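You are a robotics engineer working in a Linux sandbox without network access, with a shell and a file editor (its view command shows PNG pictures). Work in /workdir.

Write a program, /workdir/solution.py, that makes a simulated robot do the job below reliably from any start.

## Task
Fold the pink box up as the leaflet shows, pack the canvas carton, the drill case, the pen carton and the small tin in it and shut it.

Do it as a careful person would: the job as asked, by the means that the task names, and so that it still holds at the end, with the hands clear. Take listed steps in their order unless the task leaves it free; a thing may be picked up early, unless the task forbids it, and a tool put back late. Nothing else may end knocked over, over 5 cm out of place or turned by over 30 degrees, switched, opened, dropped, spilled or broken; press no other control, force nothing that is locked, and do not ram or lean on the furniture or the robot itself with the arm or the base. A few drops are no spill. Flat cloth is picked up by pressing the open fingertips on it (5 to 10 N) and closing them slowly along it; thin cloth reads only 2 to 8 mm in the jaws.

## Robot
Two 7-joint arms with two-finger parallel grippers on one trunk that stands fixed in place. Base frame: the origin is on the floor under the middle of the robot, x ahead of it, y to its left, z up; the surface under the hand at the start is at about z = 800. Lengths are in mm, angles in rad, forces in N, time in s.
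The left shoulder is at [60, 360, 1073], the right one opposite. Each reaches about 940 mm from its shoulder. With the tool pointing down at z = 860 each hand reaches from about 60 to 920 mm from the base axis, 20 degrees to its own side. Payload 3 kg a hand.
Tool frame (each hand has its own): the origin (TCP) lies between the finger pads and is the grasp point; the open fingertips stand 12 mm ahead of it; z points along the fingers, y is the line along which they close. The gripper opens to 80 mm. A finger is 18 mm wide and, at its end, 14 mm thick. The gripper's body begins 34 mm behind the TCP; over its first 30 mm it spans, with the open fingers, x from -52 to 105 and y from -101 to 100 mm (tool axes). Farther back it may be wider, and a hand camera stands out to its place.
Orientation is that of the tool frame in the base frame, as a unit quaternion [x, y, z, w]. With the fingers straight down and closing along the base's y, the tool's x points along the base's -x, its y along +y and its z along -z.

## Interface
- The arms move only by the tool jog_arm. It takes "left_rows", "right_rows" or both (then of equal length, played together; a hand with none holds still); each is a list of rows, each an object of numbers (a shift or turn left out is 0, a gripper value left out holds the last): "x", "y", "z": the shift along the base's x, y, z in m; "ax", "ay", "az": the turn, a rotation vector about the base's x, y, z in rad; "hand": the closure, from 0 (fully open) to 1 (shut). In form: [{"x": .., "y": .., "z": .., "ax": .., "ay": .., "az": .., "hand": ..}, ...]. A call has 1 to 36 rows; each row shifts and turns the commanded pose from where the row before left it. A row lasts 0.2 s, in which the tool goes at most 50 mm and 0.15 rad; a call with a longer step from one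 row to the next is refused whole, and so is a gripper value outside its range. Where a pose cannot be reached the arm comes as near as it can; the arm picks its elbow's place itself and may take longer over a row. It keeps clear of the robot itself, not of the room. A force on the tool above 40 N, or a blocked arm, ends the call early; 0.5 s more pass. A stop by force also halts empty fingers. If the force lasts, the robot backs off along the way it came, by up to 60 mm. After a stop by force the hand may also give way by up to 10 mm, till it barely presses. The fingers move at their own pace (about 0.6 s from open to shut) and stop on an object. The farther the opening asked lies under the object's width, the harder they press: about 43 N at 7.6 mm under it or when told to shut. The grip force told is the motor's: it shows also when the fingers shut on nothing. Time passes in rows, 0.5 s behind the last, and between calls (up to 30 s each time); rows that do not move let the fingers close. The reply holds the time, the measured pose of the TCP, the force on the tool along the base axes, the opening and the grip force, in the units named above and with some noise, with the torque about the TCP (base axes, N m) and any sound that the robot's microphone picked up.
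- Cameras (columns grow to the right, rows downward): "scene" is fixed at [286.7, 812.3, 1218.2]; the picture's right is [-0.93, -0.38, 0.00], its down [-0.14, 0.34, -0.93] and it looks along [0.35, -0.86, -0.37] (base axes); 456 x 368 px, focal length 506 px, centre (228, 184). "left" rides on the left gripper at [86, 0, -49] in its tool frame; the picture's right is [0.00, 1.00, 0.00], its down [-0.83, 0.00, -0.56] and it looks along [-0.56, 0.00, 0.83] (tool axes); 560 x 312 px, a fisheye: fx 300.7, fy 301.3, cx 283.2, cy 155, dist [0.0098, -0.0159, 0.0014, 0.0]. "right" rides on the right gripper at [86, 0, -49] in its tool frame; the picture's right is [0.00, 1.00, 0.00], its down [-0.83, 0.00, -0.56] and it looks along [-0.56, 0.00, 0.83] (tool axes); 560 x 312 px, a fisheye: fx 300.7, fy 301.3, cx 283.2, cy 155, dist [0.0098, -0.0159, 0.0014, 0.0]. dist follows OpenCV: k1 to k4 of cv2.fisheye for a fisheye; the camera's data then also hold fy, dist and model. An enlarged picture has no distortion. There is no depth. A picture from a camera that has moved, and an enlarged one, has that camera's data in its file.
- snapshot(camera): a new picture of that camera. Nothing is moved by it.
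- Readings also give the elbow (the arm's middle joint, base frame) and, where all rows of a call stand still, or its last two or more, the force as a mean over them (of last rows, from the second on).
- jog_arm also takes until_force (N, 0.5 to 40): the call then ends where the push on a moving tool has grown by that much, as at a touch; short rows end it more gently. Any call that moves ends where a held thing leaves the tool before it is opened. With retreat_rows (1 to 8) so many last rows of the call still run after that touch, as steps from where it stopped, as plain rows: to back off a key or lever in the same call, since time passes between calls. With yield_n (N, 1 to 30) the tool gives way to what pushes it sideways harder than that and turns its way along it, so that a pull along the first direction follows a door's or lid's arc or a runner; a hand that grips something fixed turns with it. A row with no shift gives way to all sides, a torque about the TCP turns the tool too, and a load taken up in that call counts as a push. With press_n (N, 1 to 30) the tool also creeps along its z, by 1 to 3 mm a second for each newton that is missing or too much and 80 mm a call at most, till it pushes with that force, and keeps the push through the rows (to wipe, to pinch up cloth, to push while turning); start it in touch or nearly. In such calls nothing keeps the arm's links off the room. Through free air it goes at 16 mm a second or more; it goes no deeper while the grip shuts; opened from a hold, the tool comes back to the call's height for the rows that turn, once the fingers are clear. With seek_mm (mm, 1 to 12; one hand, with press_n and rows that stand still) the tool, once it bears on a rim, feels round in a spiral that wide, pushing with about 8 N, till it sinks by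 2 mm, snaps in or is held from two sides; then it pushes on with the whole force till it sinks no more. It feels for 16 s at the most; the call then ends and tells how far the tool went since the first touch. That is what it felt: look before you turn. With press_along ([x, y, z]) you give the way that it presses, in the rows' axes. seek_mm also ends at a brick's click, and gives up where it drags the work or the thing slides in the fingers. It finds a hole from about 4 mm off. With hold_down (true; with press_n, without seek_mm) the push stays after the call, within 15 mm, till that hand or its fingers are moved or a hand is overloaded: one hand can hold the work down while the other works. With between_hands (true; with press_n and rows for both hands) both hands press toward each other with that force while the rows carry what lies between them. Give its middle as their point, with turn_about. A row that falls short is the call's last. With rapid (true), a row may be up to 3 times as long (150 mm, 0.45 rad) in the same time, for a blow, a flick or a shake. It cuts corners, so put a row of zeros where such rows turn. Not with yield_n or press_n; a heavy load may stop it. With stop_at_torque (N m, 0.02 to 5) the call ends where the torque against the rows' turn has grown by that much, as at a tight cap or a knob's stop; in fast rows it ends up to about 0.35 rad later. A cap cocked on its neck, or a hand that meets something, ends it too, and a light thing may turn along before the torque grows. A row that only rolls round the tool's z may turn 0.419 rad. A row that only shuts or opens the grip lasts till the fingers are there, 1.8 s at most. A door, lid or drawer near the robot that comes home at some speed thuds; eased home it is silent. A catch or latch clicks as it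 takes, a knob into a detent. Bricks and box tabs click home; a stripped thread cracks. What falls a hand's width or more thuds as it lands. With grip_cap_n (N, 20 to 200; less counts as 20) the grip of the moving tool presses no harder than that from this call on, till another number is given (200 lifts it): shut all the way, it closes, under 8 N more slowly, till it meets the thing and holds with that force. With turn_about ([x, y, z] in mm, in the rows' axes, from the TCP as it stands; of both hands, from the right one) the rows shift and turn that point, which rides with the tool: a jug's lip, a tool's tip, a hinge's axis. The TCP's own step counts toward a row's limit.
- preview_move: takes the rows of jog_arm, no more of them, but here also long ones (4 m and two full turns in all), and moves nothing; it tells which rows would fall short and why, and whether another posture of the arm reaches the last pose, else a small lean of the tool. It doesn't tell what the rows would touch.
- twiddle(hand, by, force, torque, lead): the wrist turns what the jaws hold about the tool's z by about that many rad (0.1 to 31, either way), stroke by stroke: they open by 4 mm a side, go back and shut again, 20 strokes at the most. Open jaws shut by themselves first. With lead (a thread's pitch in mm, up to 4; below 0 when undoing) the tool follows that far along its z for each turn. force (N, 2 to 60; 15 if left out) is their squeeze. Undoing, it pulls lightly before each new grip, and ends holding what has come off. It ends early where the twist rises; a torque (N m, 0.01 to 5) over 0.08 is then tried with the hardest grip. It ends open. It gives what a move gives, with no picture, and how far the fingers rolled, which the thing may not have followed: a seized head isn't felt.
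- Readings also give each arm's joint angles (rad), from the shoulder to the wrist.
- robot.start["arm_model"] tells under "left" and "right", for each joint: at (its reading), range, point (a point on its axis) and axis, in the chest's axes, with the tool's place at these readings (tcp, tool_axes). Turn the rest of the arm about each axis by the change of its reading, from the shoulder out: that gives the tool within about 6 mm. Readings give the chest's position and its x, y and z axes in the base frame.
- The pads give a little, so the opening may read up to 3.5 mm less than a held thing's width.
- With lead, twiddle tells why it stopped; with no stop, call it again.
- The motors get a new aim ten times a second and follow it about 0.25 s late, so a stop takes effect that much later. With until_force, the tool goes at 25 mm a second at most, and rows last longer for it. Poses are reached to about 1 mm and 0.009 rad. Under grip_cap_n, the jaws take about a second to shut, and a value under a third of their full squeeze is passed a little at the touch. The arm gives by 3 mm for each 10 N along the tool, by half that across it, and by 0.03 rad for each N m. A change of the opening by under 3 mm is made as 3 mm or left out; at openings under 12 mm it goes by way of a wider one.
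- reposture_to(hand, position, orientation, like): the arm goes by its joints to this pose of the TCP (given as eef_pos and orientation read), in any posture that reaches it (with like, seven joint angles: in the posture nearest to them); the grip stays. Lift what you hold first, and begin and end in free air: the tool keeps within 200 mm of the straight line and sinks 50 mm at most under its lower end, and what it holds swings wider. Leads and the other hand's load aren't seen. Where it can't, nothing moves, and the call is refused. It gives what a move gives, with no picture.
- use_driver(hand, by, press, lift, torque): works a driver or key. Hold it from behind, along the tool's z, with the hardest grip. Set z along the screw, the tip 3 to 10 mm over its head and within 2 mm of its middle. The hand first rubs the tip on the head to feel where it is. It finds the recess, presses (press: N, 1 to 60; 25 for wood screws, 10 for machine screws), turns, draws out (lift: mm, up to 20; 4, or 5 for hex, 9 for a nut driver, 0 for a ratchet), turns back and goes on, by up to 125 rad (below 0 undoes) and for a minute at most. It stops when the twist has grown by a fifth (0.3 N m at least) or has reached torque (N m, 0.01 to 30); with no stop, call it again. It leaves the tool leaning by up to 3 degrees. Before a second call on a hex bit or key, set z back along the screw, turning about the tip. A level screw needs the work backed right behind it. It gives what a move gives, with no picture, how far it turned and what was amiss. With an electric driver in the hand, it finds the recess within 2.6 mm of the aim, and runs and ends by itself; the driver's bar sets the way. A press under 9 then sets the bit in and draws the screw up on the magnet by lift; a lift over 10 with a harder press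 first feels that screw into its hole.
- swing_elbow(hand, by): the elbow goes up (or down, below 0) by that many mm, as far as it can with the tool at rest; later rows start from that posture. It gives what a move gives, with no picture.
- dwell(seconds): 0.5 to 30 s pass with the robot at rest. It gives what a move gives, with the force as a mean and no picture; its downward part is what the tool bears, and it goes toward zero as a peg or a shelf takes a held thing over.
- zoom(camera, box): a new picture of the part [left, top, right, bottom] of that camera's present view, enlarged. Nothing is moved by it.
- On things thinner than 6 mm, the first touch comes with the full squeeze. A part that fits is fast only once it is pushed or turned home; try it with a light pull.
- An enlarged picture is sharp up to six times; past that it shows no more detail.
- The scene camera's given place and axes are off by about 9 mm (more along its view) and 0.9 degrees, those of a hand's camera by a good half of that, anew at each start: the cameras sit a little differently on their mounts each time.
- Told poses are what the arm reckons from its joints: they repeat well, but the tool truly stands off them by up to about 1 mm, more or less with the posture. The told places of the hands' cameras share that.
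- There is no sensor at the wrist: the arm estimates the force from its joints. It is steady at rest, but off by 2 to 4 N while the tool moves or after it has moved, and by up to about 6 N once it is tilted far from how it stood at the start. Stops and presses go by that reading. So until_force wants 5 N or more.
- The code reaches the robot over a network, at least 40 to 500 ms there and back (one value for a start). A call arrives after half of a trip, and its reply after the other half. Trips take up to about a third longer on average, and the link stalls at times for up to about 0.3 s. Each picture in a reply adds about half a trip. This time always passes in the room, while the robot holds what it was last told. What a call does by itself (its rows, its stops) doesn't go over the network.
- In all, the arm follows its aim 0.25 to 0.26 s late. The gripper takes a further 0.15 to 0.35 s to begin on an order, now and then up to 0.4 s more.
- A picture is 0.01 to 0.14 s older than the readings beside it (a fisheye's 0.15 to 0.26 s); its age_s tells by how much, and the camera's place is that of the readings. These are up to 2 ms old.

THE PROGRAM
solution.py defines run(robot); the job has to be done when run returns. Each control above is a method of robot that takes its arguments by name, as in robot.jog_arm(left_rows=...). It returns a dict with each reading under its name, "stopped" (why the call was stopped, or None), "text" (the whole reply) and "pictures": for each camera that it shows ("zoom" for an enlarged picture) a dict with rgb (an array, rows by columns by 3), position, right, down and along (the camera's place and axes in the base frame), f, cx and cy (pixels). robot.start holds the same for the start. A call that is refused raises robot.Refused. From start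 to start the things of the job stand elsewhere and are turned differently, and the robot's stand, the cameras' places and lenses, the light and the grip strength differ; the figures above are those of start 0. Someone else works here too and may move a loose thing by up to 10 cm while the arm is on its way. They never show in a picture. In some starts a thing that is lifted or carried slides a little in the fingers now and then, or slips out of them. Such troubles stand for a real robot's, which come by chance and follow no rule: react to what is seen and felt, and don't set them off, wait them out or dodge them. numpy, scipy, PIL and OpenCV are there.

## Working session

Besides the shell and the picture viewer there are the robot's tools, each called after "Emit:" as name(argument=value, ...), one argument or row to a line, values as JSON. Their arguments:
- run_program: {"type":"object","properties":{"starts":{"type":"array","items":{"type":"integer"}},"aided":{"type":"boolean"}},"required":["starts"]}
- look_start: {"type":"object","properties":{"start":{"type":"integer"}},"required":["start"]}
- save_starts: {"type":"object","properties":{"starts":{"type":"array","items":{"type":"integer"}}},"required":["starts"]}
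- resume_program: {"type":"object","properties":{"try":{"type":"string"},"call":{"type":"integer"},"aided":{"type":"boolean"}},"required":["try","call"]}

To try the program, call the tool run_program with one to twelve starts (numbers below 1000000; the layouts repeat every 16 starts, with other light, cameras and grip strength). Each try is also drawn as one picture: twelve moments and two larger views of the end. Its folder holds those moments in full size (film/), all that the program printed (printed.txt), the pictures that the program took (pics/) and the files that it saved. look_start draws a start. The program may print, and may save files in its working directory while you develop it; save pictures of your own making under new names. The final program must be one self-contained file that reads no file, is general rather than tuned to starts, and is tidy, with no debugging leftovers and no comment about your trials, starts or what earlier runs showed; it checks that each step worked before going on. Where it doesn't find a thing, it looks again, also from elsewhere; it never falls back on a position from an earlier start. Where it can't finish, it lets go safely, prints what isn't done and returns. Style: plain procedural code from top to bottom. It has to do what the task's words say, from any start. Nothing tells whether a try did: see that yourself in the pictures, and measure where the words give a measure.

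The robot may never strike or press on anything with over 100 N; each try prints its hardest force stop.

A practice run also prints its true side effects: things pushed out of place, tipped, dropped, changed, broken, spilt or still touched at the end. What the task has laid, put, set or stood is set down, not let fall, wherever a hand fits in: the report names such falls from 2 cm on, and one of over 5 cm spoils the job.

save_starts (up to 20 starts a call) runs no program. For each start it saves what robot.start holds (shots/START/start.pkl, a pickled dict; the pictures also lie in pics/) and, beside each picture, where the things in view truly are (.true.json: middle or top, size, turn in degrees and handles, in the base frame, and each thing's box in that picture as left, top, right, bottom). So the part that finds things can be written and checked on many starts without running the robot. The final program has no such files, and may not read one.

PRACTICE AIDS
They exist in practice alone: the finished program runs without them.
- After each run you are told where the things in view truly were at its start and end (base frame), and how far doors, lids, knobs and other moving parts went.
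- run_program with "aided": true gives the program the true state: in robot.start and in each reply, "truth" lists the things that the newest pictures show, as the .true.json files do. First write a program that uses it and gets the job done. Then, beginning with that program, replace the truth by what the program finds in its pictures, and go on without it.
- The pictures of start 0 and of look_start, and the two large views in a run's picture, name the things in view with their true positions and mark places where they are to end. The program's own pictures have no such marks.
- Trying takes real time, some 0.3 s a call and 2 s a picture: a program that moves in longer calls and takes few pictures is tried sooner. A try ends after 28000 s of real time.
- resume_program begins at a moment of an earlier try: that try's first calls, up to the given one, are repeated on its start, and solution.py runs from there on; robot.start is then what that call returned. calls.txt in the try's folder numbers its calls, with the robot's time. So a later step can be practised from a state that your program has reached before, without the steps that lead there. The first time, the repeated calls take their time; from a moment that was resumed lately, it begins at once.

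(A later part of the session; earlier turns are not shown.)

```bash
cd /workdir && cat src/c_vision.py src/d_find.py
```

```text
# ---------------------------------------------------------------- cameras

def camera_pose(pic, mount=None):
    """The camera's place and axes, put right by what is known of its mount."""
    mount = S.mount[pic['hand']] if mount is None else mount
    axes = np.c_[pic['right'], pic['down'], pic['along']]
    return pic['position'] + axes @ mount[:3], axes @ Rotation.from_rotvec(np.radians(mount[3:])).as_matrix()


def project(pic, points, mount=None):
    place, axes = camera_pose(pic, mount)
    x, y, z = ((np.atleast_2d(points) - place) @ axes).T
    r = np.maximum(np.hypot(x, y), 1e-9)
    t = np.minimum(np.arctan2(r, z), 1.6)
    k = pic['dist']
    scale = t * (1 + k[0] * t ** 2 + k[1] * t ** 4 + k[2] * t ** 6 + k[3] * t ** 8) / r
    return np.c_[pic['cx'] + pic['f'] * x * scale, pic['cy'] + pic['fy'] * y * scale]


def sample(image, pixels):
    pixels = pixels.astype(np.float32)
    return cv2.remap(image, pixels[..., 0], pixels[..., 1], cv2.INTER_LINEAR, borderValue=0)


def fill(image, polygon, value=1):
    cv2.fillPoly(image, [np.round(np.clip(polygon, -4000, 4000) * 8).astype(np.int32)], value, shift=3)


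def clear_of_hands(pic):
    """1 where neither hand hides the view."""
    hidden = np.zeros(pic['rgb'].shape[:2], np.uint8)
    for hand in HANDS:
        tcp, axes = measured(hand)
        gap = S.reply[hand + '_gripper_width'] / 2
        parts = [[(x, s * (gap + y), z) for x in (-12, 14) for z, thick in ((17, 17), (-16, 24), (-45, 40))
                  for y in (-2, thick)] for s in (1, -1)]
        if hand != pic['hand']:
            parts.append([(x, y, z) for x in (-35, 35) for y in (-104, 104) for z in (-32, -130)])
            parts.append([(x, y, z) for x in (-55, 110) for y in (-45, 45) for z in (-32, -220)])
        for part in parts:
            points = tcp + np.array(part) @ axes.T
            if np.min((points - pic['position']) @ pic['along']) > 5:
                fill(hidden, cv2.convexHull(project(pic, points).astype(np.float32))[:, 0])
    return 1 - cv2.dilate(hidden, np.ones((9, 9), np.uint8)).astype(np.float32)


def top_view(pic, image, centre, half, height, pitch):
    """The image as it falls on a level plane; rows run along x and columns along y."""
    xs = centre[0] + np.arange(-half[0], half[0] + 1e-6, pitch)
    ys = centre[1] + np.arange(-half[1], half[1] + 1e-6, pitch)
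    x, y = np.meshgrid(xs, ys, indexing='ij')
    pixels = project(pic, np.c_[x.ravel(), y.ravel(), np.full(x.size, height)])
    return sample(image, pixels.reshape(x.shape + (2,))), xs, ys


# ---------------------------------------------------------------- colours

def channels(pic):
    return np.moveaxis(cv2.GaussianBlur(pic['rgb'].astype(np.float32), (0, 0), 0.7), 2, 0)


def ramp(value, low, high):
    return np.clip((value - low) / (high - low), 0, 1)


def closed(sure):
    """Print and specks on a coloured face count as that colour."""
    return cv2.morphologyEx(sure, cv2.MORPH_CLOSE, np.ones((5, 5), np.uint8))


def pink(pic):
    """Like each colour below: how strong it is at each pixel, and how sure it is to be there (0 to 1)."""
    r, g, b = channels(pic)
    strength = (r - g) + 0.7 * (b - g)
    return strength, ramp(strength, 14, 30) * ramp(strength / (r + 10), 0.10, 0.18) * ramp(b / (r + 1), 0.45, 0.58)


def green(pic):
    r, g, b = channels(pic)
    strength = g - np.maximum(r, b)
    return strength, closed(ramp(strength / (g + 15), 0.04, 0.14))


def blue(pic):
    r, g, b = channels(pic)
    glare = ramp(b, 190, 225) * ramp(b - r, -6, 0)
    return b - 0.8 * r, closed(np.maximum(ramp((b - np.maximum(r, 0.9 * g)) / (b + 15), 0.12, 0.22), glare))


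def yellow(pic):
    r, g, b = channels(pic)
    strength = np.minimum(r, g) - b
    return strength, ramp(strength / (r + 30), 0.25, 0.4)


def rainbow(pic):
    rgb = channels(pic)
    strength = 100 * (rgb.max(0) - rgb.min(0)) / (rgb.max(0) + 20)
    return strength, closed(ramp(strength, 28, 42))


def crimson(pic):
    r, g, b = channels(pic)
    strength = 100 * (r - g) / (r + 25)
    return strength, closed(ramp(strength, 38, 50) * ramp((b - g) / (np.abs(r - g) + 1), 0.0, 0.1))


# ---------------------------------------------------------------- fitting a shape to pictures

def placed_faces(shape, state, eye):
    """The outline of each face on the side that the eye sees: points, outward directions, corner flags."""
    turn, base = rz(state['yaw']), np.array([state['x'], state['y'], S.table + state.get('z', 0)])
    faces = []
    for (points, outward, is_corner), axes, origin, half in shape(state):
        axes, origin = turn @ axes, base + turn @ origin
        origin = origin + axes[:, 2] * half * np.sign((eye - origin) @ axes[:, 2])
        faces.append((origin + points @ axes.T, outward @ axes.T, is_corner))
    return faces


def silhouette(pic, shape, state):
    mask = np.zeros(pic['rgb'].shape[:2], np.uint8)
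    for points, _, _ in placed_faces(shape, state, pic['position']):
        fill(mask, project(pic, points))
    return mask


def search(pic, sure, shape, state, reach, yaws, level, pitch):
    """The place and turn, within reach, at which the shape covers its colour best; and how well (0 to 1)."""
    eye = camera_pose(pic)[0]
    height = S.table + state.get('z', 0) + level
    centre = np.array([state['x'], state['y']])
    shadows = []
    for yaw in yaws:
        faces = placed_faces(shape, dict(state, yaw=yaw), eye)
        shadows.append([(eye + (p - eye) * ((height - eye[2]) / (p[:, 2:] - eye[2])))[:, :2] - centre
                        for p, _, _ in faces])
    n = int(max(np.abs(p).max() for polygons in shadows for p in polygons) / pitch) + 5
    m = np.ceil(np.array(reach) / pitch).astype(int)
    votes, _, _ = top_view(pic, (2 * sure - 1) * pic['clear'], centre, (n + m) * pitch, height, pitch)
    best = (-np.inf, state)
    for yaw, polygons in zip(yaws, shadows):
        mask = np.zeros((2 * n + 1, 2 * n + 1), np.uint8)
        for polygon in polygons:
            fill(mask, polygon[:, ::-1] / pitch + n)
        rim = cv2.dilate(mask, np.ones((9, 9), np.uint8)) - mask
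        template = mask.astype(np.float32) - rim * min(1, mask.sum() / rim.sum())
        scores = cv2.matchTemplate(votes, template.astype(np.float32), cv2.TM_CCORR) / np.abs(template).sum()
        i, j = np.unravel_index(np.argmax(scores), scores.shape)
        if scores[i, j] > best[0]:
            best = scores[i, j], dict(state, x=centre[0] + (i - m[0]) * pitch, y=centre[1] + (j - m[1]) * pitch, yaw=yaw)
    return best[1], best[0]


def find_edges(pic, strength, shape, state, reach):
    """For the points on the shape's silhouette: which they are, their normals and where the colour ends."""
    faces = placed_faces(shape, state, pic['position'])
    points, outward, is_corner = (np.concatenate(part) for part in zip(*faces))
    pixels = project(pic, points)
    along = np.concatenate([np.roll(p, -1, 0) - p for p, _, _ in faces])
    tangent = project(pic, points + 0.2 * along) - pixels
    normal = tangent[:, ::-1] * [1, -1] / np.maximum(np.linalg.norm(tangent, axis=1), 1e-6)[:, None]
    normal *= np.sign(np.sum(normal * (project(pic, points + outward) - pixels), 1))[:, None]
    steps = np.arange(-reach - 2, reach + 2.01, 0.5)
    lines = pixels[:, None] + steps[None, :, None] * normal[:, None]
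    inside = sample(silhouette(pic, shape, state).astype(np.float32), lines)
    usable = (~is_corner & (sample(pic['clear'], lines).min(1) > 0.9)
              & (inside[:, steps >= 2].max(1) < 0.5) & (inside[:, np.abs(steps + 2.5) < 0.6].min(1) > 0.5))
    profile = sample(strength, lines)
    drop = (profile[:, :-4] - profile[:, 4:])
    peak = np.argmax(drop[:, 2:-2], 1) + 2
    window = np.clip(peak[:, None] + np.arange(-3, 4), 0, drop.shape[1] - 1)
    weight = np.maximum(np.take_along_axis(drop, window, 1), 0) ** 2 + 1e-9
    offset = np.sum(weight * steps[window + 2], 1) / weight.sum(1)
    found = usable & (drop.max(1) > 8)
    return np.flatnonzero(found), normal[found], pixels[found] + offset[found, None] * normal[found], usable.sum()


def fit(views, shape, state, spread, reaches=(8, 4, 3, 3)):
    """Move the shape till its silhouette lies on the colour's edges in all views (picture, strength).

    spread names what may change and by about how much: entries of the state, or the six numbers
    of a camera's mount as (hand, index).  Returns the state and the share of the outline that fits.
    """
    state = dict(state, swell=state.get('swell', 0.))
    spread = dict(spread, swell=0.5)
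    names = list(spread)
    sigma = np.array([spread[name] for name in names])

    def unpack(values):
        trial, mounts = dict(state), {hand: S.mount[hand].copy() for hand in HANDS}
        for name, value in zip(names, values):
            if isinstance(name, tuple):
                mounts[name[0]][name[1]] = value
            else:
                trial[name] = value
        return trial, mounts

    def misses(values):
        trial, mounts = unpack(values)
        parts = []
        for (pic, _), (index, normal, seen, _) in zip(views, edges):
            points = np.concatenate([p for p, _, _ in placed_faces(shape, trial, pic['position'])])[index]
            parts.append(np.sum((project(pic, points, mounts[pic['hand']]) - seen) * normal, 1) + trial['swell'])
        return np.concatenate(parts)

    prior = np.array([S.mount[n[0]][n[1]] if isinstance(n, tuple) else state[n] for n in names], float)
    values = prior.copy()
    for reach in reaches:
        edges = [find_edges(pic, strength, shape, state, reach) for pic, strength in views]
        miss = misses(values)
        slope = np.stack([(misses(values + step) - miss) / 0.05 for step in 0.05 * np.eye(len(names))], 1)
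        change = np.zeros(len(names))
        for scale in np.geomspace(reach, reach / 5, 6):
            weight = 1 / (1 + ((miss + slope @ change) / scale) ** 2) ** 2
            normal_matrix = slope.T @ (slope * weight[:, None]) + np.diag(sigma ** -2.)
            change = -np.linalg.solve(normal_matrix, slope.T @ (weight * miss) + (values - prior) / sigma ** 2)
        values += change
        state, S.mount = unpack(values)
    return state, np.sum(np.abs(miss + slope @ change) < 1.2) / max(20, sum(e[3] for e in edges))


# ---------------------------------------------------------------- finding things in a picture

# seen: the faces that show the thing's colour; edged: those whose edges are sharp enough to measure.
# slot: where in the box it is let down; shove: how far it is then pushed toward a side wall;
# grip: how far from its middle it is held.
ITEMS = {
    'drill case': SimpleNamespace(
        length=85, width=52, height=20, colour=rainbow, seen=level_face(rectangle(74, 41.5), 20),
        edged=level_face(rectangle(74, 41.5), 20), slot=(30, 24), shove=23, grip=0),
    'small tin': SimpleNamespace(
        length=45, width=45, height=19, colour=crimson, seen=level_face(disc(15.2), 19),
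        edged=level_face(disc(15.2), 19), slot=(33, -50), shove=25, grip=0),
    'pen carton': SimpleNamespace(
        length=125, width=26, height=18, colour=blue, seen=carton_faces(125, 26, 18),
        edged=level_face(rectangle(125, 26), 18), slot=(-43, -4), shove=-23, grip=0),
    'canvas carton': SimpleNamespace(
        length=130, width=45, height=20, colour=green, seen=carton_faces(130, 45, 20),
        edged=carton_faces(130, 45, 20), slot=(-9, -6), shove=0, grip=26),
}


def find_item(pic, name, near, reach, z=0.):
    """Place and turn of a thing that lies z over the table within reach of a point, or None."""
    item = ITEMS[name]
    state = dict(x=near[0], y=near[1], yaw=0., z=z)
    yaws = np.arange(0, 180, 6) if item.length > item.width else [0.]
    if name == 'drill case':
        stripe = level_face(rectangle(18, 41.5), item.height)
        state, score = search(pic, yellow(pic)[1], lambda _: stripe, state, reach, yaws, item.height, 2)
        if score < 0.45:
            return None
        reach, yaws = (16, 16), state['yaw'] + np.arange(-12, 13, 4)
    strength, sure = item.colour(pic)
    state, score = search(pic, sure, lambda _: item.seen, state, reach, yaws, item.height, 2)
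    if score < 0.55:
        return None
    state, _ = fit([(pic, strength)], lambda _: item.edged, state, dict(x=2, y=2, yaw=3), (4, 3, 3))
    return dict(state, score=score)


def find_table_edge(pics, near):
    """The table's front edge as (x at near's y, slope): the light line that stays put between views."""
    ridges, counts = 0, 0
    for pic in pics:
        grey = np.log(channels(pic).mean(0) + 12)
        free = pic['clear'] * (cv2.dilate(pink(pic)[1], np.ones((7, 7), np.uint8)) < 0.3)
        top, xs, ys = top_view(pic, grey, (near[0] - 190, near[1]), (160, 450), S.table, 2)
        seen = top_view(pic, free.astype(np.float32), (near[0] - 190, near[1]), (160, 450), S.table, 2)[0]
        seen = cv2.erode(seen, np.ones((9, 1), np.uint8), borderValue=0) > 0.9
        top = cv2.blur(top, (9, 1))
        ridge = np.clip(top - np.roll(top, 3, 0), 0, 0.3) + np.clip(top - np.roll(top, -3, 0), -0.05, 0.15)
        ridges, counts = ridges + ridge * seen, counts + seen
    best = (-np.inf, None, None)
    for slope in np.arange(-0.08, 0.081, 0.004):
        rows = np.clip(np.arange(len(xs))[:, None] + np.round(slope * (ys - near[1]) / 2).astype(int), 0, len(xs) - 1)
        score = np.take_along_axis(ridges, rows, 0).sum(1) / (np.take_along_axis(counts, rows, 0).sum(1) + 150)
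        if score.max() > best[0]:
            best = score.max(), xs[np.argmax(score)], slope
    return best


def find_leaflet(pic, edge):
    """The x of the standing leaflet's front foot and the y of its right end, or None."""
    grey = channels(pic).mean(0)
    light = (grey > max(70, 0.55 * np.percentile(grey, 98))) & (pink(pic)[1] < 0.5)
    top, xs, ys = top_view(pic, light * pic['clear'], (edge + 230, 80), (110, 340), S.table, 2)
    top = cv2.morphologyEx((top > 0.5).astype(np.uint8), cv2.MORPH_OPEN, np.ones((3, 3), np.uint8))
    _, labels, stats, _ = cv2.connectedComponentsWithStats(top)
    if len(stats) < 2 or stats[1:, cv2.CC_STAT_WIDTH].max() < 100:
        return None
    sheet = labels == 1 + np.argmax(stats[1:, cv2.CC_STAT_WIDTH])
    foot = np.median(xs[np.argmax(sheet, 0)][sheet.any(0)])
    return foot, ys[sheet[(xs > foot - 4) & (xs < foot + 30)].any(0)].min()


def find_box(pic, state, unknown, loose):
    """Fit the box to a picture, beginning with the state expected.

    unknown gives for some creases all the angles to be tried; the loose ones may be a little off.
    Returns the state and the share of its outline that fits.
    """
    strength, sure = pink(pic)
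    votes = (2 * sure - 1) * pic['clear']
    near, score = search(pic, sure, box_faces, state, (18, 18), state['yaw'] + np.arange(-4, 5, 2), 3, 3)
    if score < 0.8 * pic['clear'][silhouette(pic, box_faces, near) > 0].mean():
        far, far_score = search(pic, sure, box_faces, state, (150, 150), state['yaw'] + np.arange(-45, 46, 3), 3, 4)
        if far_score > score + 0.04:
            near = far
    state = fit([(pic, strength)], box_faces, near, dict(x=5, y=5, yaw=2), (6, 4))[0]
    for _ in range(2 if len(unknown) > 1 else 1):
        for name, angles in unknown.items():
            scores = [np.sum(votes * silhouette(pic, box_faces, {**state, name: a})) - abs(a - state[name])
                      for a in angles]
            state[name] = float(angles[np.argmax(scores)])
    spread = {'x': 5, 'y': 5, 'yaw': 2, **{name: 1.5 for name in loose}, **{name: 5 for name in unknown}}
    return fit([(pic, strength)], box_faces, state, spread, (5, 4, 3))
```

```bash
cd /workdir && cat src/e_motion.py src/z_run.py dev/tail.py dev/build.py dev/lg.sh
```

```text
# ---------------------------------------------------------------- moving the hands

PARK = {'left': np.array([400., 450., 1100.]), 'right': np.array([460., -500., 1100.])}
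EASY_POSTURE = [0, 0, 0, 2.25, 0, 1, 0]


def measured(hand):
    return np.array(S.reply[hand + '_eef_pos'], float), Rotation.from_quat(S.reply[hand + '_orientation']).as_matrix()


def opening(hand):
    return S.reply[hand + '_gripper_width']


def closure(width):
    return float(np.clip(1 - width / 80, 0, 1))


def between(start, way, step, turn):
    """The poses, one a row, that lead from start through the waypoints (position, axes[, opening])."""
    poses = []
    p0, r0 = start
    for p1, r1, *width in way:
        spin = Rotation.from_matrix(r1 @ r0.T).as_rotvec()
        n = int(max(1, np.ceil(np.linalg.norm(p1 - p0) / step), np.ceil(np.linalg.norm(spin) / turn)))
        for t in np.arange(1, n + 1) / n:
            poses.append((p0 + t * (p1 - p0), Rotation.from_rotvec(t * spin).as_matrix() @ r0, *width))
        p0, r0 = p1, r1
    return poses


def rows_for(start, poses):
    rows = []
    for (p0, r0, *_), (p1, r1, *width) in zip([start] + poses, poses):
        numbers = np.r_[(p1 - p0) / 1000, Rotation.from_matrix(r1 @ r0.T).as_rotvec()]
        rows.append(dict(zip(('x', 'y', 'z', 'ax', 'ay', 'az'), map(float, numbers))))
        if width:
            rows[-1]['hand'] = closure(width[0])
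    return rows


def move(ways, step=30, turn=0.12, **options):
    """Lead the hands through their waypoints, {hand: [...]}.  Returns whether a touch asked for ended it."""
    plans = {hand: between(S.aim[hand], way, step, turn) for hand, way in ways.items()}
    count = max(map(len, plans.values()))
    plans = {hand: plan + [plan[-1][:2]] * (count - len(plan)) for hand, plan in plans.items()}
    for first in range(0, count, 36):
        part = {hand: plan[first:first + 36] for hand, plan in plans.items()}
        S.reply = S.robot.jog_arm(**{hand + '_rows': rows_for(S.aim[hand], part[hand]) for hand in part}, **options)
        S.aim.update({hand: part[hand][-1][:2] for hand in part})
        S.clicks += S.reply['text'].count('click')
        why = S.reply['stopped']
        short = re.search(r'short by ([\d.]+) mm and ([\d.]+) rad', S.reply['text'])
        if why is None and short and (float(short.group(1)) > 3 or float(short.group(2)) > 0.08):
            why = 'the arm falls short'
        if why is None:
            continue
        aims, S.aim = S.aim, {hand: measured(hand) for hand in HANDS}
        if 'as was asked' in why:
            return True
        if 'left the tool' not in why or S.load:
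            raise RuntimeError(why)
        # A springy panel has slid off a finger, which does no harm: go on from that row.
        row = re.search(r'row (\d+)', S.reply['text'])
        done = first + (int(row.group(1)) - 1 if row else 0)
        rest = {hand: plans[hand][done:] if hand in plans else [aims[hand]] for hand in HANDS}
        return move(rest, step * 1.01, turn * 1.01 if turn < 0.148 else turn, **options)
    return False


def shift(hand, by, **options):
    position, axes = S.aim[hand]
    return move({hand: [(position + np.asarray(by, float), axes)]}, **options)


def set_jaws(hand, width, **options):
    move({hand: [(*S.aim[hand], width)]}, **options)


def hand_yaw(axes):
    """The hand's turn about the vertical, counted through the range that the wrist has."""
    return wrap(heading(-axes[:, 0]) - 45) + 45


def travel(hand, position, axes, *width, step=45):
    """Go through free air to a pose, and see that the hand has got there."""
    for _ in range(3):
        here, turned = S.aim[hand]
        way = [(position, axes, *width)]
        if abs(hand_yaw(axes) - hand_yaw(turned)) > 120:
            way.insert(0, ((here + position) / 2, rz((hand_yaw(axes) + hand_yaw(turned)) / 2) @ DOWN, *width))
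        try:
            move({hand: way + [(position, axes)]}, step=step, turn=0.148)
        except RuntimeError as trouble:
            if 'falls short' not in str(trouble):
                raise
        here, turned = measured(hand)
        if np.linalg.norm(here - position) < 4 and Rotation.from_matrix(turned @ axes.T).magnitude() < 0.04:
            return True
        S.aim[hand] = here, turned
    return False


def approach(hand, position, axes, *width, step=45):
    if not travel(hand, position, axes, *width, step=step):
        raise RuntimeError(f'the {hand} hand does not reach its place')


def park(hand):
    """Take a free hand out of the way, and bring its arm back into an easy posture."""
    here, axes = S.aim[hand]
    if here[2] < S.table + 200:
        move({hand: [(np.r_[here[:2], S.table + 200], axes)]}, step=45)
    travel(hand, PARK[hand], DOWN, 80)
    if posture_is_off(hand):
        S.reply = S.robot.reposture_to(hand=hand, position=list(PARK[hand]), orientation=[0, 1, 0, 0],
                                       like=EASY_POSTURE)
        S.aim[hand] = measured(hand)


def posture_is_off(hand):
    joints = S.reply[hand + '_joint angles']
    return max(abs(joints[0]), abs(joints[2]), abs(joints[4])) > 1.0


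def back_off(hand):
    """Let go of whatever card the hand has, and draw it out the way it points."""
    S.aim[hand] = here, axes = measured(hand)
    set_jaws(hand, max(opening(hand), 36))
    move({hand: [(here - 40 * axes[:, 2], axes), (here - 40 * axes[:, 2] + 70 * UP, axes)]}, step=20)


def attempt(what, hands, action, is_done, tries=3):
    """Do a step till the check finds it done."""
    for _ in range(tries):
        try:
            action()
        except RuntimeError as trouble:
            print(f'{what}: {trouble}')
            for hand in hands:
                back_off(hand)
        if is_done():
            return
    raise RuntimeError(f'could not {what}')


# ---------------------------------------------------------------- looking

def box_axes():
    return rz(S.box['yaw'])


def world(point):
    """A point of the box frame in the base frame."""
    return np.array([S.box['x'], S.box['y'], S.table]) + box_axes() @ np.asarray(point, float)


def in_box(point):
    return box_axes().T @ (point - world((0, 0, 0)))


def take_picture(hand):
    pic = dict(S.robot.snapshot(camera=hand)['pictures'][hand], hand=hand)
    pic['clear'] = clear_of_hands(pic)
    return pic


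def look_at(hand, target, yaw=0, distance=400, tilt=15):
    """A picture from that far off; with a tilt of 34 degrees the camera looks straight down."""
    axes = rz(yaw) @ ry(tilt) @ DOWN
    travel(hand, target - axes @ (distance * np.array([-0.56, 0, 0.83]) + [86, 0, -49]), axes, 80)
    return take_picture(hand)


def see_box(unknown=None, hand='right', at=(0, -60, 0), distance=400):
    """Look at the box and bring its place and its creases' angles up to date."""
    unknown = unknown or {}
    loose = [name for name in PANELS if name != 'floor' and S.box[name] > 10]
    for yaw, farther in ((0, 0), (-25 * SIDE[hand], 40), (0, 110)):
        pic = look_at(hand, world(at), yaw, distance + farther)
        state, share = find_box(pic, S.box, unknown, loose)
        if share > 0.55:
            S.box = state
            return pic
    raise RuntimeError('the box is not to be seen')


def crease_within(name, low, high, **view):
    see_box({name: np.arange(0, 131, 4)}, **view)
    return low <= S.box[name] <= high


# ---------------------------------------------------------------- the job

STEPS = (
    ('look round', survey),
    ("lay the blank at the table's edge", lay_blank),
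    ("calibrate the left hand's camera", calibrate_left),
    ('fold the side walls', fold_side_walls),
    ('fold the ears', fold_ears),
    ('roll the front wall', fold_front),
    ("fold the lid's wings", fold_wings),
    ("fold the lid's flap", fold_flap),
    ('set the wings upright', set_wings),
)


def let_go():
    for hand in HANDS:
        try:
            back_off(hand)
            park(hand)
        except (RuntimeError, S.robot.Refused) as trouble:
            print(f'The {hand} hand could not be taken clear: {trouble}')


def run(robot):
    S.robot, S.reply = robot, robot.start
    S.aim = {hand: measured(hand) for hand in HANDS}
    S.mount = {hand: np.zeros(6) for hand in HANDS}
    S.table, S.holding, S.load, S.clicks = 800., set(), None, 0
    for i, (_, step) in enumerate(STEPS):
        try:
            step()
        except (RuntimeError, robot.Refused) as trouble:
            print(f'Stopped: {trouble}.  Not done: ' + '; '.join(what for what, _ in STEPS[i:]) + '.')
            let_go()
            return
    print('The box is folded, packed and shut.')


# ======================= DEV TAIL =======================
import pickle as _pk, traceback as _tb, glob as _gl, sys as _sys
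np.set_printoptions(precision=1, suppress=True, linewidth=200)
_D = SimpleNamespace(n=0, T={}, pics=[], last={})
def _log(*a):
    with open('log.txt', 'a') as f: print(*a, file=f)
_TN = {'left side': 'left wall', 'right side': 'right wall', 'left lid wing': 'left wing', 'right lid wing': 'right wing', 'lid flap': 'flap'}
def _ab(n): return {'front wall': 'FW', 'back wall': 'BW', 'left wing': 'lwg', 'right wing': 'rwg', 'flap': 'flap', 'lid': 'lid'}.get(n, ''.join(w[0] for w in n.split()))
def _wrapcall(robot, name):
    f = getattr(robot, name)
    def g(**k):
        r = f(**k); _D.n += 1
        if r.get('truth') and r.get('pictures'):
            _D.last = {_TN.get(t['name'].replace('pink box ', ''), t['name'].replace('pink box ', '')): t for t in r['truth']}; _D.T.update(_D.last)
        if name in ('jog_arm', 'reposture_to'):
            fr = _sys._getframe(1); who = []
            while fr and len(who) < 2:
                if fr.f_code.co_name not in ('move', 'shift', 'set_jaws', 'g', '<lambda>', 'attempt'): who.append(fr.f_code.co_name)
                fr = fr.f_back
            extra = [l[:150] for l in r['text'].split('\n') if not l.startswith(('time_s', 'left_', 'right_', 'chest', 'left joints', 'right joints')) and l.strip()]
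            s = ''
            for h in HANDS:
                if h + '_rows' in k or k.get('hand') == h:
                    p = np.array(r[h + '_eef_pos']); s += f" {h[0]} {in_box(p) if hasattr(S, 'box') else p} F {np.array(r[h + '_wrist_force'])} w {r[h + '_gripper_width']} J [{' '.join('%.2f' % q for q in r[h + '_joint angles'])}]"
            _log('!' if extra else '#', _D.n, '<'.join(who), s, *extra)
        return r
    return g
class _R: pass
_take = take_picture
def take_picture(hand):
    pic = _take(hand); _D.pics.append(dict(n=_D.n, pic=pic, truth=_D.last, mount={h: S.mount[h].copy() for h in HANDS}, box=dict(getattr(S, 'box', {})), table=S.table)); return pic
_find_box = find_box
def find_box(pic, state, unknown, loose):
    st, cover = _find_box(pic, state, unknown, loose); _D.pics[-1].update(args=(dict(state), unknown, loose), result=dict(st))
    s = f"@ {_D.n} {pic['hand'][0]} box {st['x']:.1f},{st['y']:.1f},{st['yaw']:.1f} cov {cover:.2f}"
    t = _D.last.get('pink box')
    if t: s += f" err {st['x'] - t['centre'][0]:.1f},{st['y'] - t['centre'][1]:.1f},{wrap(st['yaw'] - t['yaw'] - 180):.1f}"
    for n in PANELS:
        if n != 'floor' and (n in unknown or (n in _D.last and abs(_D.last[n]['now'] - st[n]) > 3)):
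            s += f" {_ab(n)}={st[n]:.0f}" + (f"({_D.last[n]['now']:.0f})" if n in _D.last else '')
    _log(s); return st, cover
_find_item = find_item
def find_item(pic, name, near, reach, z=0.):
    r = _find_item(pic, name, near, reach, z); t = _D.last.get(name)
    _log('i', _D.n, pic['hand'][0], name, '-' if r is None else f"{r['x']:.0f},{r['y']:.0f},{r['yaw']:.0f} s {r['score']:.2f}",
         '' if not t else f"truth {t['centre']}" if r is None else f"err {r['x'] - t['centre'][0]:.1f},{r['y'] - t['centre'][1]:.1f},{wrap(r['yaw'] - t['yaw'], 180):.0f} z {t['centre'][2]} tilt {t['tilt']}")
    return r
def print(*a, **k):
    if 'file' in k: return __builtins__['print'](*a, **k) if isinstance(__builtins__, dict) else __builtins__.print(*a, **k)
    _log('P', *a); _sys.stdout.write(' '.join(map(str, a)) + '\n')
def _stage(i, what, step):
    def f():
        if i == _FIRST and _STATE:
            d = _pk.load(open(_gl.glob(f'/workdir/runs/{_STATE}*/state{i}.pkl')[0], 'rb')); _D.n = d.pop('n'); vars(S).update(d)
        _pk.dump({'n': _D.n, **{k: v for k, v in vars(S).items() if k not in ('robot',)}}, open(f'state{i}.pkl', 'wb'))
        _log('==', i, what, 'call', _D.n); step()
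        if i == 0: _log('S', 'table', round(S.table, 1), 'edge', round(S.edge), 'leaflet', np.array(S.leaflet), 'lane', round(S.lane), S.mount['right'])
    return what, f
STEPS = [_stage(i, *s) for i, s in enumerate(STEPS)][_FIRST:_LAST + 1]
_run = run
def run(robot):
    r = _R(); r.start, r.Refused = robot.start, robot.Refused
    for n in ('jog_arm', 'snapshot', 'reposture_to', 'dwell', 'zoom', 'preview_move', 'swing_elbow'): setattr(r, n, _wrapcall(robot, n))
    try: _run(r)
    except Exception: _log(_tb.format_exc())
    _pk.dump({'n': _D.n, **{k: v for k, v in vars(S).items() if k not in ('robot',)}}, open(f'state{_LAST + 1}.pkl', 'wb'))
    _log('== end call', _D.n)
    for p in _D.pics: p['pic']['clear'] = p['pic']['clear'].astype(np.uint8)
    _pk.dump(_D.pics, open('pics.pkl', 'wb'))
"""build.py final | dev [first last state_run]"""
import sys,glob,re
s=''.join(open(f).read() for f in sorted(glob.glob('/workdir/src/*.py')))
s=re.sub(r'\n{4,}','\n\n\n',s)
if sys.argv[1]=='dev':
    a=sys.argv[2:]+['0','99',''][len(sys.argv)-2:]
    s+=f"\n_FIRST, _LAST, _STATE = {a[0]}, {a[1]}, '{a[2]}'\n"+open('/workdir/dev/tail.py').read()
open('/workdir/solution.py','w').write(s); compile(s,'s','exec')
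#!/bin/bash
# lg.sh [glob] [grep pattern to drop]: print log of run(s)
for d in $(ls -d /workdir/runs/${1:-$(ls /workdir/runs | tail -1)}*); do echo "--- $d"; grep -vE "${2:-^#}" $d/log.txt | sed -E 's/ J \[[^]]*\]//g' | cut -c1-${W:-220}; done
```

```bash
cd /workdir && cat src/f_fold.py
```

```text
# ---------------------------------------------------------------- first look round

def find_blank():
    """Search the table for the flat blank."""
    flat = {name: 0. for name in PANELS if name != 'floor'}
    for x, y in ((420, -380), (520, -250), (520, -520), (380, -100)):
        travel('right', np.array([x, y, 1130.]), DOWN, 80)
        pic = take_picture('right')
        state, score = search(pic, pink(pic)[1], box_faces, dict(flat, x=x + 250., y=float(y)), (260, 300),
                              np.arange(-180, 180, 4), 3, 5)
        if score > 0.6:
            S.box = fit([(pic, pink(pic)[0])], box_faces, state, dict(x=20, y=20, yaw=5), (10, 6, 4))[0]
            return pic
    raise RuntimeError('the pink box is not to be seen')


def mount_spread(hand):
    return {(hand, i): 8 if i < 3 else 0.7 for i in range(6)}


def feel_table():
    """The table's height, from a touch on the blank's floor."""
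    spot = world((30, 0, 15.3))
    approach('right', spot + 30 * UP, DOWN, 0)
    if shift('right', -50 * UP, step=5, until_force=7):
        S.table = measured('right')[0][2] - 15.5
    shift('right', 60 * UP)


def calibrate_right():
    """The blank, seen from several sides, shows how the camera sits on the hand."""
    for _ in range(3):
        S.mount['right'] = np.zeros(6)
        find_blank()
        feel_table()
        pics = [find_blank()]
        pics += [look_at('right', world((0, -70, 0)), yaw, distance, tilt)
                 for yaw, distance, tilt in ((70, 400, 10), (0, 300, 5), (-70, 400, 10))]
        S.box, share = fit([(pic, pink(pic)[0]) for pic in pics], box_faces, S.box,
                           {'x': 30, 'y': 30, 'yaw': 10, **mount_spread('right')}, (16, 10, 6, 4, 3, 3))
        if share > 0.85:
            return pics[0]
    raise RuntimeError("the right hand's pictures do not agree")


def survey():
    """Calibrate, find the table's edge, the leaflet and the four things, and choose where to work."""
    park('left')
    overview = calibrate_right()
    for x, y in ((450, -50), (420, 20), (480, -120)):
        travel('right', np.array([x, y, 1130.]), DOWN, 80)
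        pic = take_picture('right')
        score, edge, slope = find_table_edge([overview, pic], (S.box['x'], S.box['y']))
        S.leaflet = find_leaflet(pic, edge)
        if score > 0.14 and S.leaflet:
            break
    else:
        raise RuntimeError("the table's edge or the leaflet is not to be seen")
    S.edge = edge + slope * (-270 - S.box['y'])
    found = {name: find_item(pic, name, (S.edge + 110, 80), (130, 330)) for name in ITEMS}
    S.items = {name: state for name, state in found.items() if state}
    nearest = min([item_corners(name, state)[:, 1].min() for name, state in S.items.items()] + [S.leaflet[1] + 20])
    S.lane = min(-270, nearest - 165)
    S.free_y = min(nearest, S.leaflet[1])


def item_corners(name, state):
    item = ITEMS[name]
    corners = np.array([(a * item.length / 2, b * item.width / 2, 0) for a in (1, -1) for b in (1, -1)])
    return (corners @ rz(state['yaw']).T)[:, :2] + [state['x'], state['y']]


# ---------------------------------------------------------------- laying the blank at the table's edge

def drag_blank(spot, by, twist):
    """Press the open fingertips on the blank at a spot, and drag it by a shift and a twist."""
    yaw = wrap(S.box['yaw'] + twist / 2, 180) - twist / 2
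    start, axes = world((*spot, 15.3)), rz(yaw) @ DOWN
    approach('right', start + 40 * UP, axes, 80)
    move({'right': [(start + 3 * UP, axes)]})
    move({'right': [(start - 10 * UP, axes)]}, step=6)
    if abs(measured('right')[0][2] - start[2]) < 2:
        move({'right': [(start - 10 * UP + np.r_[by, 0], rz(twist) @ axes)]}, step=15, turn=0.08)
    shift('right', 40 * UP, step=15)


def lay_blank():
    """Turn the blank, well away from the other things, till its front part hangs over the table's edge."""
    middle, pivot = (0, -75), (-85, -113.5)
    goal = np.array([S.edge + 3, S.lane])
    turning_place = np.array([S.edge + 85, min(S.free_y - 385, S.lane - 85)])
    for _ in range(24):
        see_box()
        twist = wrap(90 - S.box['yaw'])
        miss = goal - world((0, 0, 0))[:2]
        if np.linalg.norm(miss) < 6 and abs(twist) < 2.5:
            return
        spot, now = pivot, world((*pivot, 0))[:2]
        by = (turning_place if abs(twist) > 35 else goal + (rz(90) @ (*pivot, 0))[:2]) - now
        if abs(twist) > 35 and (by[1] < -35 or abs(by[0]) > 40):
            spot, twist = middle, 0
            by[0] = np.clip(by[0], -max(40, -by[1] / 2), max(40, -by[1] / 2))
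        by *= 1.1 * min(1, 90 / np.linalg.norm(by))
        try:
            drag_blank(spot, by, np.clip(1.2 * twist, -25, 25))
        except RuntimeError as trouble:
            print(f'drag the blank: {trouble}')
            back_off('right')
    raise RuntimeError("could not lay the blank at the table's edge")


def calibrate_left():
    for _ in range(3):
        see_box()
        park('right')
        S.mount['left'] = np.zeros(6)
        pics = [look_at('left', world((130, -30, 0)), yaw, distance, tilt)
                for yaw, distance, tilt in ((-50, 360, 0), (0, 330, 10))]
        share = fit([(pic, pink(pic)[0]) for pic in pics], box_faces, S.box, mount_spread('left'),
                    (16, 10, 6, 4, 3, 3))[1]
        park('left')
        if share > 0.8:
            return
    raise RuntimeError("the left hand's pictures do not agree")


# ---------------------------------------------------------------- folding a panel that hangs over the edge

def clamp_and_fold(name, crease, length, top):
    """Take the panel by its free edge, swing it well past upright so that the crease sets, and let go."""
    hinge, outward = world((*crease, 1.5)), box_axes() @ (*PANELS[name][2], 0)
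    side = np.sign(np.cross(UP, outward) @ (1, -0.3, 0))

    def on_panel(angle, radius):
        along, across = outward * cos(angle) + UP * sin(angle), UP * cos(angle) - outward * sin(angle)
        return hinge + radius * along, np.c_[np.cross(side * across, -along), side * across, -along]

    radius = length - 0.7
    begin = S.box[name]
    if begin < 14:
        # The jaws come slanting, as the hand's body has no room for more, and wedge the edge between them.
        begin, wedge = 30, 11
        axes = on_panel(begin, 0)[1]
        bite = hinge + length * outward - 1.5 * UP + side * axes[:, 1] * wedge / 2 + 0.7 * axes[:, 2]
        approach('right', bite + 40 * outward + 90 * UP, axes, 50)
        move({'right': [(bite + 35 * outward + 10 * UP, axes), (bite, axes)]}, step=35)
        set_jaws('right', wedge + 2)
    else:
        begin = max(begin, 30)
        position, axes = on_panel(begin, radius + 40)
        approach('right', position + 60 * UP, axes, 50)
        move({'right': [(position, axes)]})
    move({'right': [on_panel(begin, radius)]}, step=10)
    set_jaws('right', 0)
    if opening('right') < 1:
        raise RuntimeError('the jaws have missed the card')
    move({'right': [on_panel(a, radius) for a in np.linspace(begin, top, 14)[1:]]}, turn=0.148)
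    move({'right': [on_panel(a, radius) for a in np.linspace(top, 75, 8)[1:]]}, turn=0.148)
    set_jaws('right', 30)
    position, axes = S.aim['right']
    move({'right': [(position - 40 * axes[:, 2], axes), (position + 90 * UP, on_panel(90, radius)[1])]})
    S.box[name] = 65.


def fold_panel(name, crease, length, top):
    attempt(f'fold the {name}', ['right'], lambda: clamp_and_fold(name, crease, length, top),
            lambda: crease_within(name, 50, 100, at=(0, min(crease[1] + 110, -40), 0)))


def fold_side_walls():
    see_box()
    for side in ('right', 'left'):
        fold_panel(side + ' wall', (SIDE[side] * 91.5, 68), 53.25, 130)


# ---------------------------------------------------------------- ears

def leaning(side, lean):
    """Hand axes for a side wall: the jaws across it, the hand leaning outward, the camera toward the front."""
    return box_axes() @ ry(SIDE[side] * lean) @ rz(-90) @ DOWN


def wall_pose(side, y, angle, radius=46, spin=0):
    position = world((SIDE[side] * (91.5 + radius * cos(angle)), y, 1.5 + radius * sin(angle)))
    return position, leaning(side, 90 - angle) @ rz(spin)


def hold_wall(side, y, radius=46, spin=0):
    """The hand of that side takes hold of its side wall."""
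    position, axes = wall_pose(side, y, np.clip(S.box[side + ' wall'], 66, 90), radius, spin)
    approach(side, position - 45 * axes[:, 2] + 50 * UP, axes, 50)
    move({side: [(position - 45 * axes[:, 2], axes), (position, axes)]}, step=25)
    set_jaws(side, 0)
    if not 1 < opening(side) < 5:
        raise RuntimeError(f'the {side} hand has missed its wall')
    S.holding.add(side)


def release_wall(hand):
    if hand in S.holding:
        S.holding.discard(hand)
        set_jaws(hand, 40)
        position, axes = S.aim[hand]
        move({hand: [(position - 40 * axes[:, 2], axes), (position - 40 * axes[:, 2] + 50 * UP, axes)]})


def push_ear(side, end):
    """While the other hand holds the box, swing the ear right round with shut fingers, so that its crease sets."""
    other = 'left' if side == 'right' else 'right'
    s, e = SIDE[side], 1 if end == 'front' else -1
    if other not in S.holding:
        hold_wall(other, -10 * e if other == 'left' else 0)
    release_wall(side)
    stretch = np.linalg.norm(world((s * 138, e * 125, 0))[:2] - SHOULDER[side])
    axes = ry(-np.clip((stretch - 760) / 3, 0, 20)) @ leaning(side, 10)

    def beside(angle, gap=14, z=42):
        x, y = 106 - 42 * sin(angle) + gap * cos(angle), 83.3 + 42 * cos(angle) + gap * sin(angle)
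        return world((s * x, e * y, z)), axes

    approach(side, *beside(0, 32, 122), 0)
    move({side: [beside(0, 32)]})
    move({side: [beside(a) for a in np.linspace(0, 178, 13)]})
    move({side: [beside(a) for a in np.linspace(178, 60, 5)] + [beside(60, z=130)]})
    S.box.update({f'{side} {end} ear': 90., side + ' wall': 56., other + ' wall': 69.})


def ear_is_in(side, end):
    name = f'{side} {end} ear'
    see_box({name: np.arange(0, 121, 6), side + ' wall': np.arange(40, 91, 5)}, side,
            (SIDE[side] * 150, 50 if end == 'front' else -70, 0), 320)
    return S.box[name] > 72


def fold_ears():
    for side, end in (('right', 'front'), ('left', 'front'), ('left', 'back'), ('right', 'back')):
        attempt(f'fold the {side} {end} ear', [side], lambda: push_ear(side, end), lambda: ear_is_in(side, end))


# ---------------------------------------------------------------- the front wall and the inner wall

def two_fingers(tip, toward, width, pitch, face=None):
    """A pose with one fingertip at a box point and the other finger that way from it.

    pitch points the fingers toward the back; with face (a normal) the fingertip lies against that plane.
    """
    y = unit(toward)
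    z = rx(-pitch) @ -UP
    z = unit(z - y * (z @ y))
    x = np.cross(y, z)
    tip = np.array(tip, float)
    if face is not None:
        tip += face * (8.6 * abs(x @ face) + 6.45 * abs(y @ face))
    return world(tip + y * (width / 2 + 6.45) - z * 12.3), box_axes() @ np.c_[x, y, z], width


def on_inner_wall(x, front, curl, radius):
    """A point on the outside of the inner wall, and the normal there, as it is curled over the front wall."""
    def ray(angle):
        return np.array([0, cos(angle), sin(angle)])

    top = min(0.85 * curl, 90)
    point = np.array([x, 86.5, 1.5]) + 53.2 * ray(front) + 6.6 * ray(front + top) + (radius - 6.6) * ray(front + curl)
    return point + 1.5 * ray(front + curl - 90), ray(front + curl - 90)


def curl_over(front, curl, radius, low, pitch):
    """One finger curls the inner wall while the other keeps the left wall upright."""
    point, normal = on_inner_wall(34, front, curl, radius)
    toward = np.array([59, -20, min(0, low - (point + 8 * normal)[2])])
    return two_fingers(point, toward, min(80, np.linalg.norm(toward) - 6.45), pitch, normal)


def roll_front():
    """Raise the front wall, roll the inner wall over the ears, and press its tabs home."""
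    hold_wall('right', -55, 40, 180)
    move({'right': [wall_pose('right', -55, a, 40, 180) for a in (72, 81, 90)]})
    shift('right', -7 * UP, step=4)

    slant = (58, -20, -52)
    approach('left', *two_fingers((57, 222, 110), (58, -10, -20), 80, 25))
    move({'left': [two_fingers(tip, (58, -10, -20), 80, 25) for tip in ((57, 222, 20), (57, 215, -25), (57, 196, -25))]})
    move({'left': [two_fingers((57, 86.5 + r * cos(a), 1.5 + r * sin(a)), (58, -10 - a / 6.5, -20 - a / 2), 80, 25)
                   for a, r in ((5, 101), (20, 98), (35, 95), (50, 92), (65, 90))]}, step=15)
    point, normal = on_inner_wall(57, 88, 5, 36)
    move({'left': [two_fingers(point, slant, 80, 10, normal)]}, step=15)
    for front, curl, radius, low, pitch in ((90, 15, 36, 37, 10), (90, 45, 40, 33, 5), (90, 70, 44, 33, 0),
                                            (88, 82, 40, 33, 0), (88, 92, 38, 33, 0), (89, 110, 38, 33, 0),
                                            (89, 130, 38, 33, -5), (89, 150, 38, 33, -8)):
        move({'left': [curl_over(front, curl, radius, low, pitch)]}, step=10)

    # Swing the free finger round to the front, and pinch the two walls together with the inner finger low.
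    way = []
    for i, angle in enumerate((-20, 0, 25, 50, 70, 90)):
        point, normal = on_inner_wall(34 + 3 * i, 89, 155, 38)
        way.append(two_fingers(point, (cos(angle), sin(angle), 0), 80, 0, normal))
    move({'left': way}, turn=0.148)
    for y, z, width in ((47.5, 18, 45), (55.5, 14, 24), (72, 15, 3.5)):
        move({'left': [two_fingers((49, y, z), (0, cos(9), sin(9)), width, 0)]})
    set_jaws('left', 0)
    move({'left': [two_fingers((49, 72, 15), (0, 1, 0), 9.6, 0)[:2]]}, turn=0.08)

    # With the jaws a little open, the palm presses on the wall's top.
    set_jaws('left', 16)
    for z in (11, 6, 2, -1):
        move({'left': [two_fingers((49, 68.8, z), (0, 1, 0), 16, 0)]}, step=4)
    set_jaws('left', 40)
    shift('left', 90 * UP)
    S.box.update({name: 90. for name in ('front wall', 'wall top', 'inner wall', 'left wall', 'right wall')})


def front_is_locked():
    park('left')
    release_wall('right')
    see_box({name: np.arange(30, 96, 5) for name in ('front wall', 'left wall', 'right wall')})
    return min(S.box[name] for name in ('front wall', 'left wall', 'right wall')) > 82


def fold_front():
    release_wall('left')
    park('left')
    place_tray(35, 60, (0, -60, 0))
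    attempt('roll the front wall', ['left'], roll_front, front_is_locked, tries=1)
    S.box.update({name: 90. for name in PANELS if name.endswith(('ear', 'wall', 'top')) and name != 'back wall'})


# ---------------------------------------------------------------- the lid's wings and flap

def slide_tray(x, y, yaw):
    """Move the tray over the table by its right wall."""
    hold_wall('right', -30, 40, 180)
    position, axes = measured('right')
    position, axes = in_box(position), box_axes().T @ axes
    begin = np.array([S.box['x'], S.box['y'], S.box['yaw']])
    way = []
    for t in np.linspace(0, 1, 13):
        S.box.update(zip(('x', 'y', 'yaw'), begin + t * (np.array([x, y, yaw]) - begin)))
        way.append((world(position), box_axes() @ axes))
    move({'right': way}, step=25, turn=0.1)
    release_wall('right')


def place_tray(inset, yaw, at, slack=8):
    def is_there():
        see_box(at=at)
        return np.hypot(S.box['x'] - S.edge - inset, S.box['y'] - S.lane) < slack and abs(S.box['yaw'] - yaw) < 4

    attempt('move the tray', ['right'], lambda: slide_tray(S.edge + inset, S.lane, yaw), is_there)


def flatten_wing(side):
    """One finger holds the lid down while the other lays the wing flat on it, so that the wing then stays upright."""
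    hinge, outward = world((SIDE[side] * 86.7, -237, 0)), box_axes() @ (SIDE[side], 0, 0)
    anchor, press = -56, 8

    def pad_at(x, z, lift, roll=None, width=None):
        if roll is None:
            roll, width = heading((x - anchor, z - 3)), np.hypot(x - anchor, z - 3) - 12.9
        across, along = outward * cos(roll) + UP * sin(roll), outward * sin(roll) - UP * cos(roll)
        y = across * np.sign(np.cross(outward, -UP) @ (-1, -0.5, 0))
        position = hinge + outward * x + UP * (z + lift) - across * width / 2 - along * 12.3
        return position, np.c_[np.cross(y, along), y, along], width

    approach('right', *pad_at(35, 18, 70))
    move({'right': [pad_at(35, 18, 3)]})
    move({'right': [pad_at(35, 18, -press)]}, step=5)
    arc = ((28, 18), (20, 21), (12, 23.5), (4, 25), (-3, 25), (-9, 24), (-15, 21.6))
    move({'right': [pad_at(x, z, -press) for x, z in arc]}, step=2.5, turn=0.04)
    width = pad_at(*arc[-1], 0)[2]
    move({'right': [pad_at(x, z, -deep, roll, width)[:2]
                    for x, z, deep, roll in ((-19, 18, press, 14), (-22, 13, press, 5), (-24.5, 6, press + 4, 0))]},
         step=4, turn=0.06)
    move({'right': [pad_at(x, z, 0, 0, width)[:2] for x, z in ((-23, 14), (-14, 30), (0, 42), (8, 60))]}, step=8)
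    shift('right', 50 * UP)
    S.box[side + ' wing'] = 94.


def fold_wings():
    place_tray(195, -90, (0, -130, 0))
    for side in HANDS:
        fold_panel(side + ' wing', (SIDE[side] * 86.7, -260), 44, 124)


def fold_flap():
    place_tray(97, -25, (0, -130, 0))
    fold_panel('flap', (0, -303), 44, 124)


def set_wings():
    place_tray(105, 0, (0, -130, 0))
    for side in HANDS:
        attempt(f'set the {side} wing upright', ['right'], lambda: flatten_wing(side),
                lambda: crease_within(side + ' wing', 84, 110, at=(0, -150, 0)))
```

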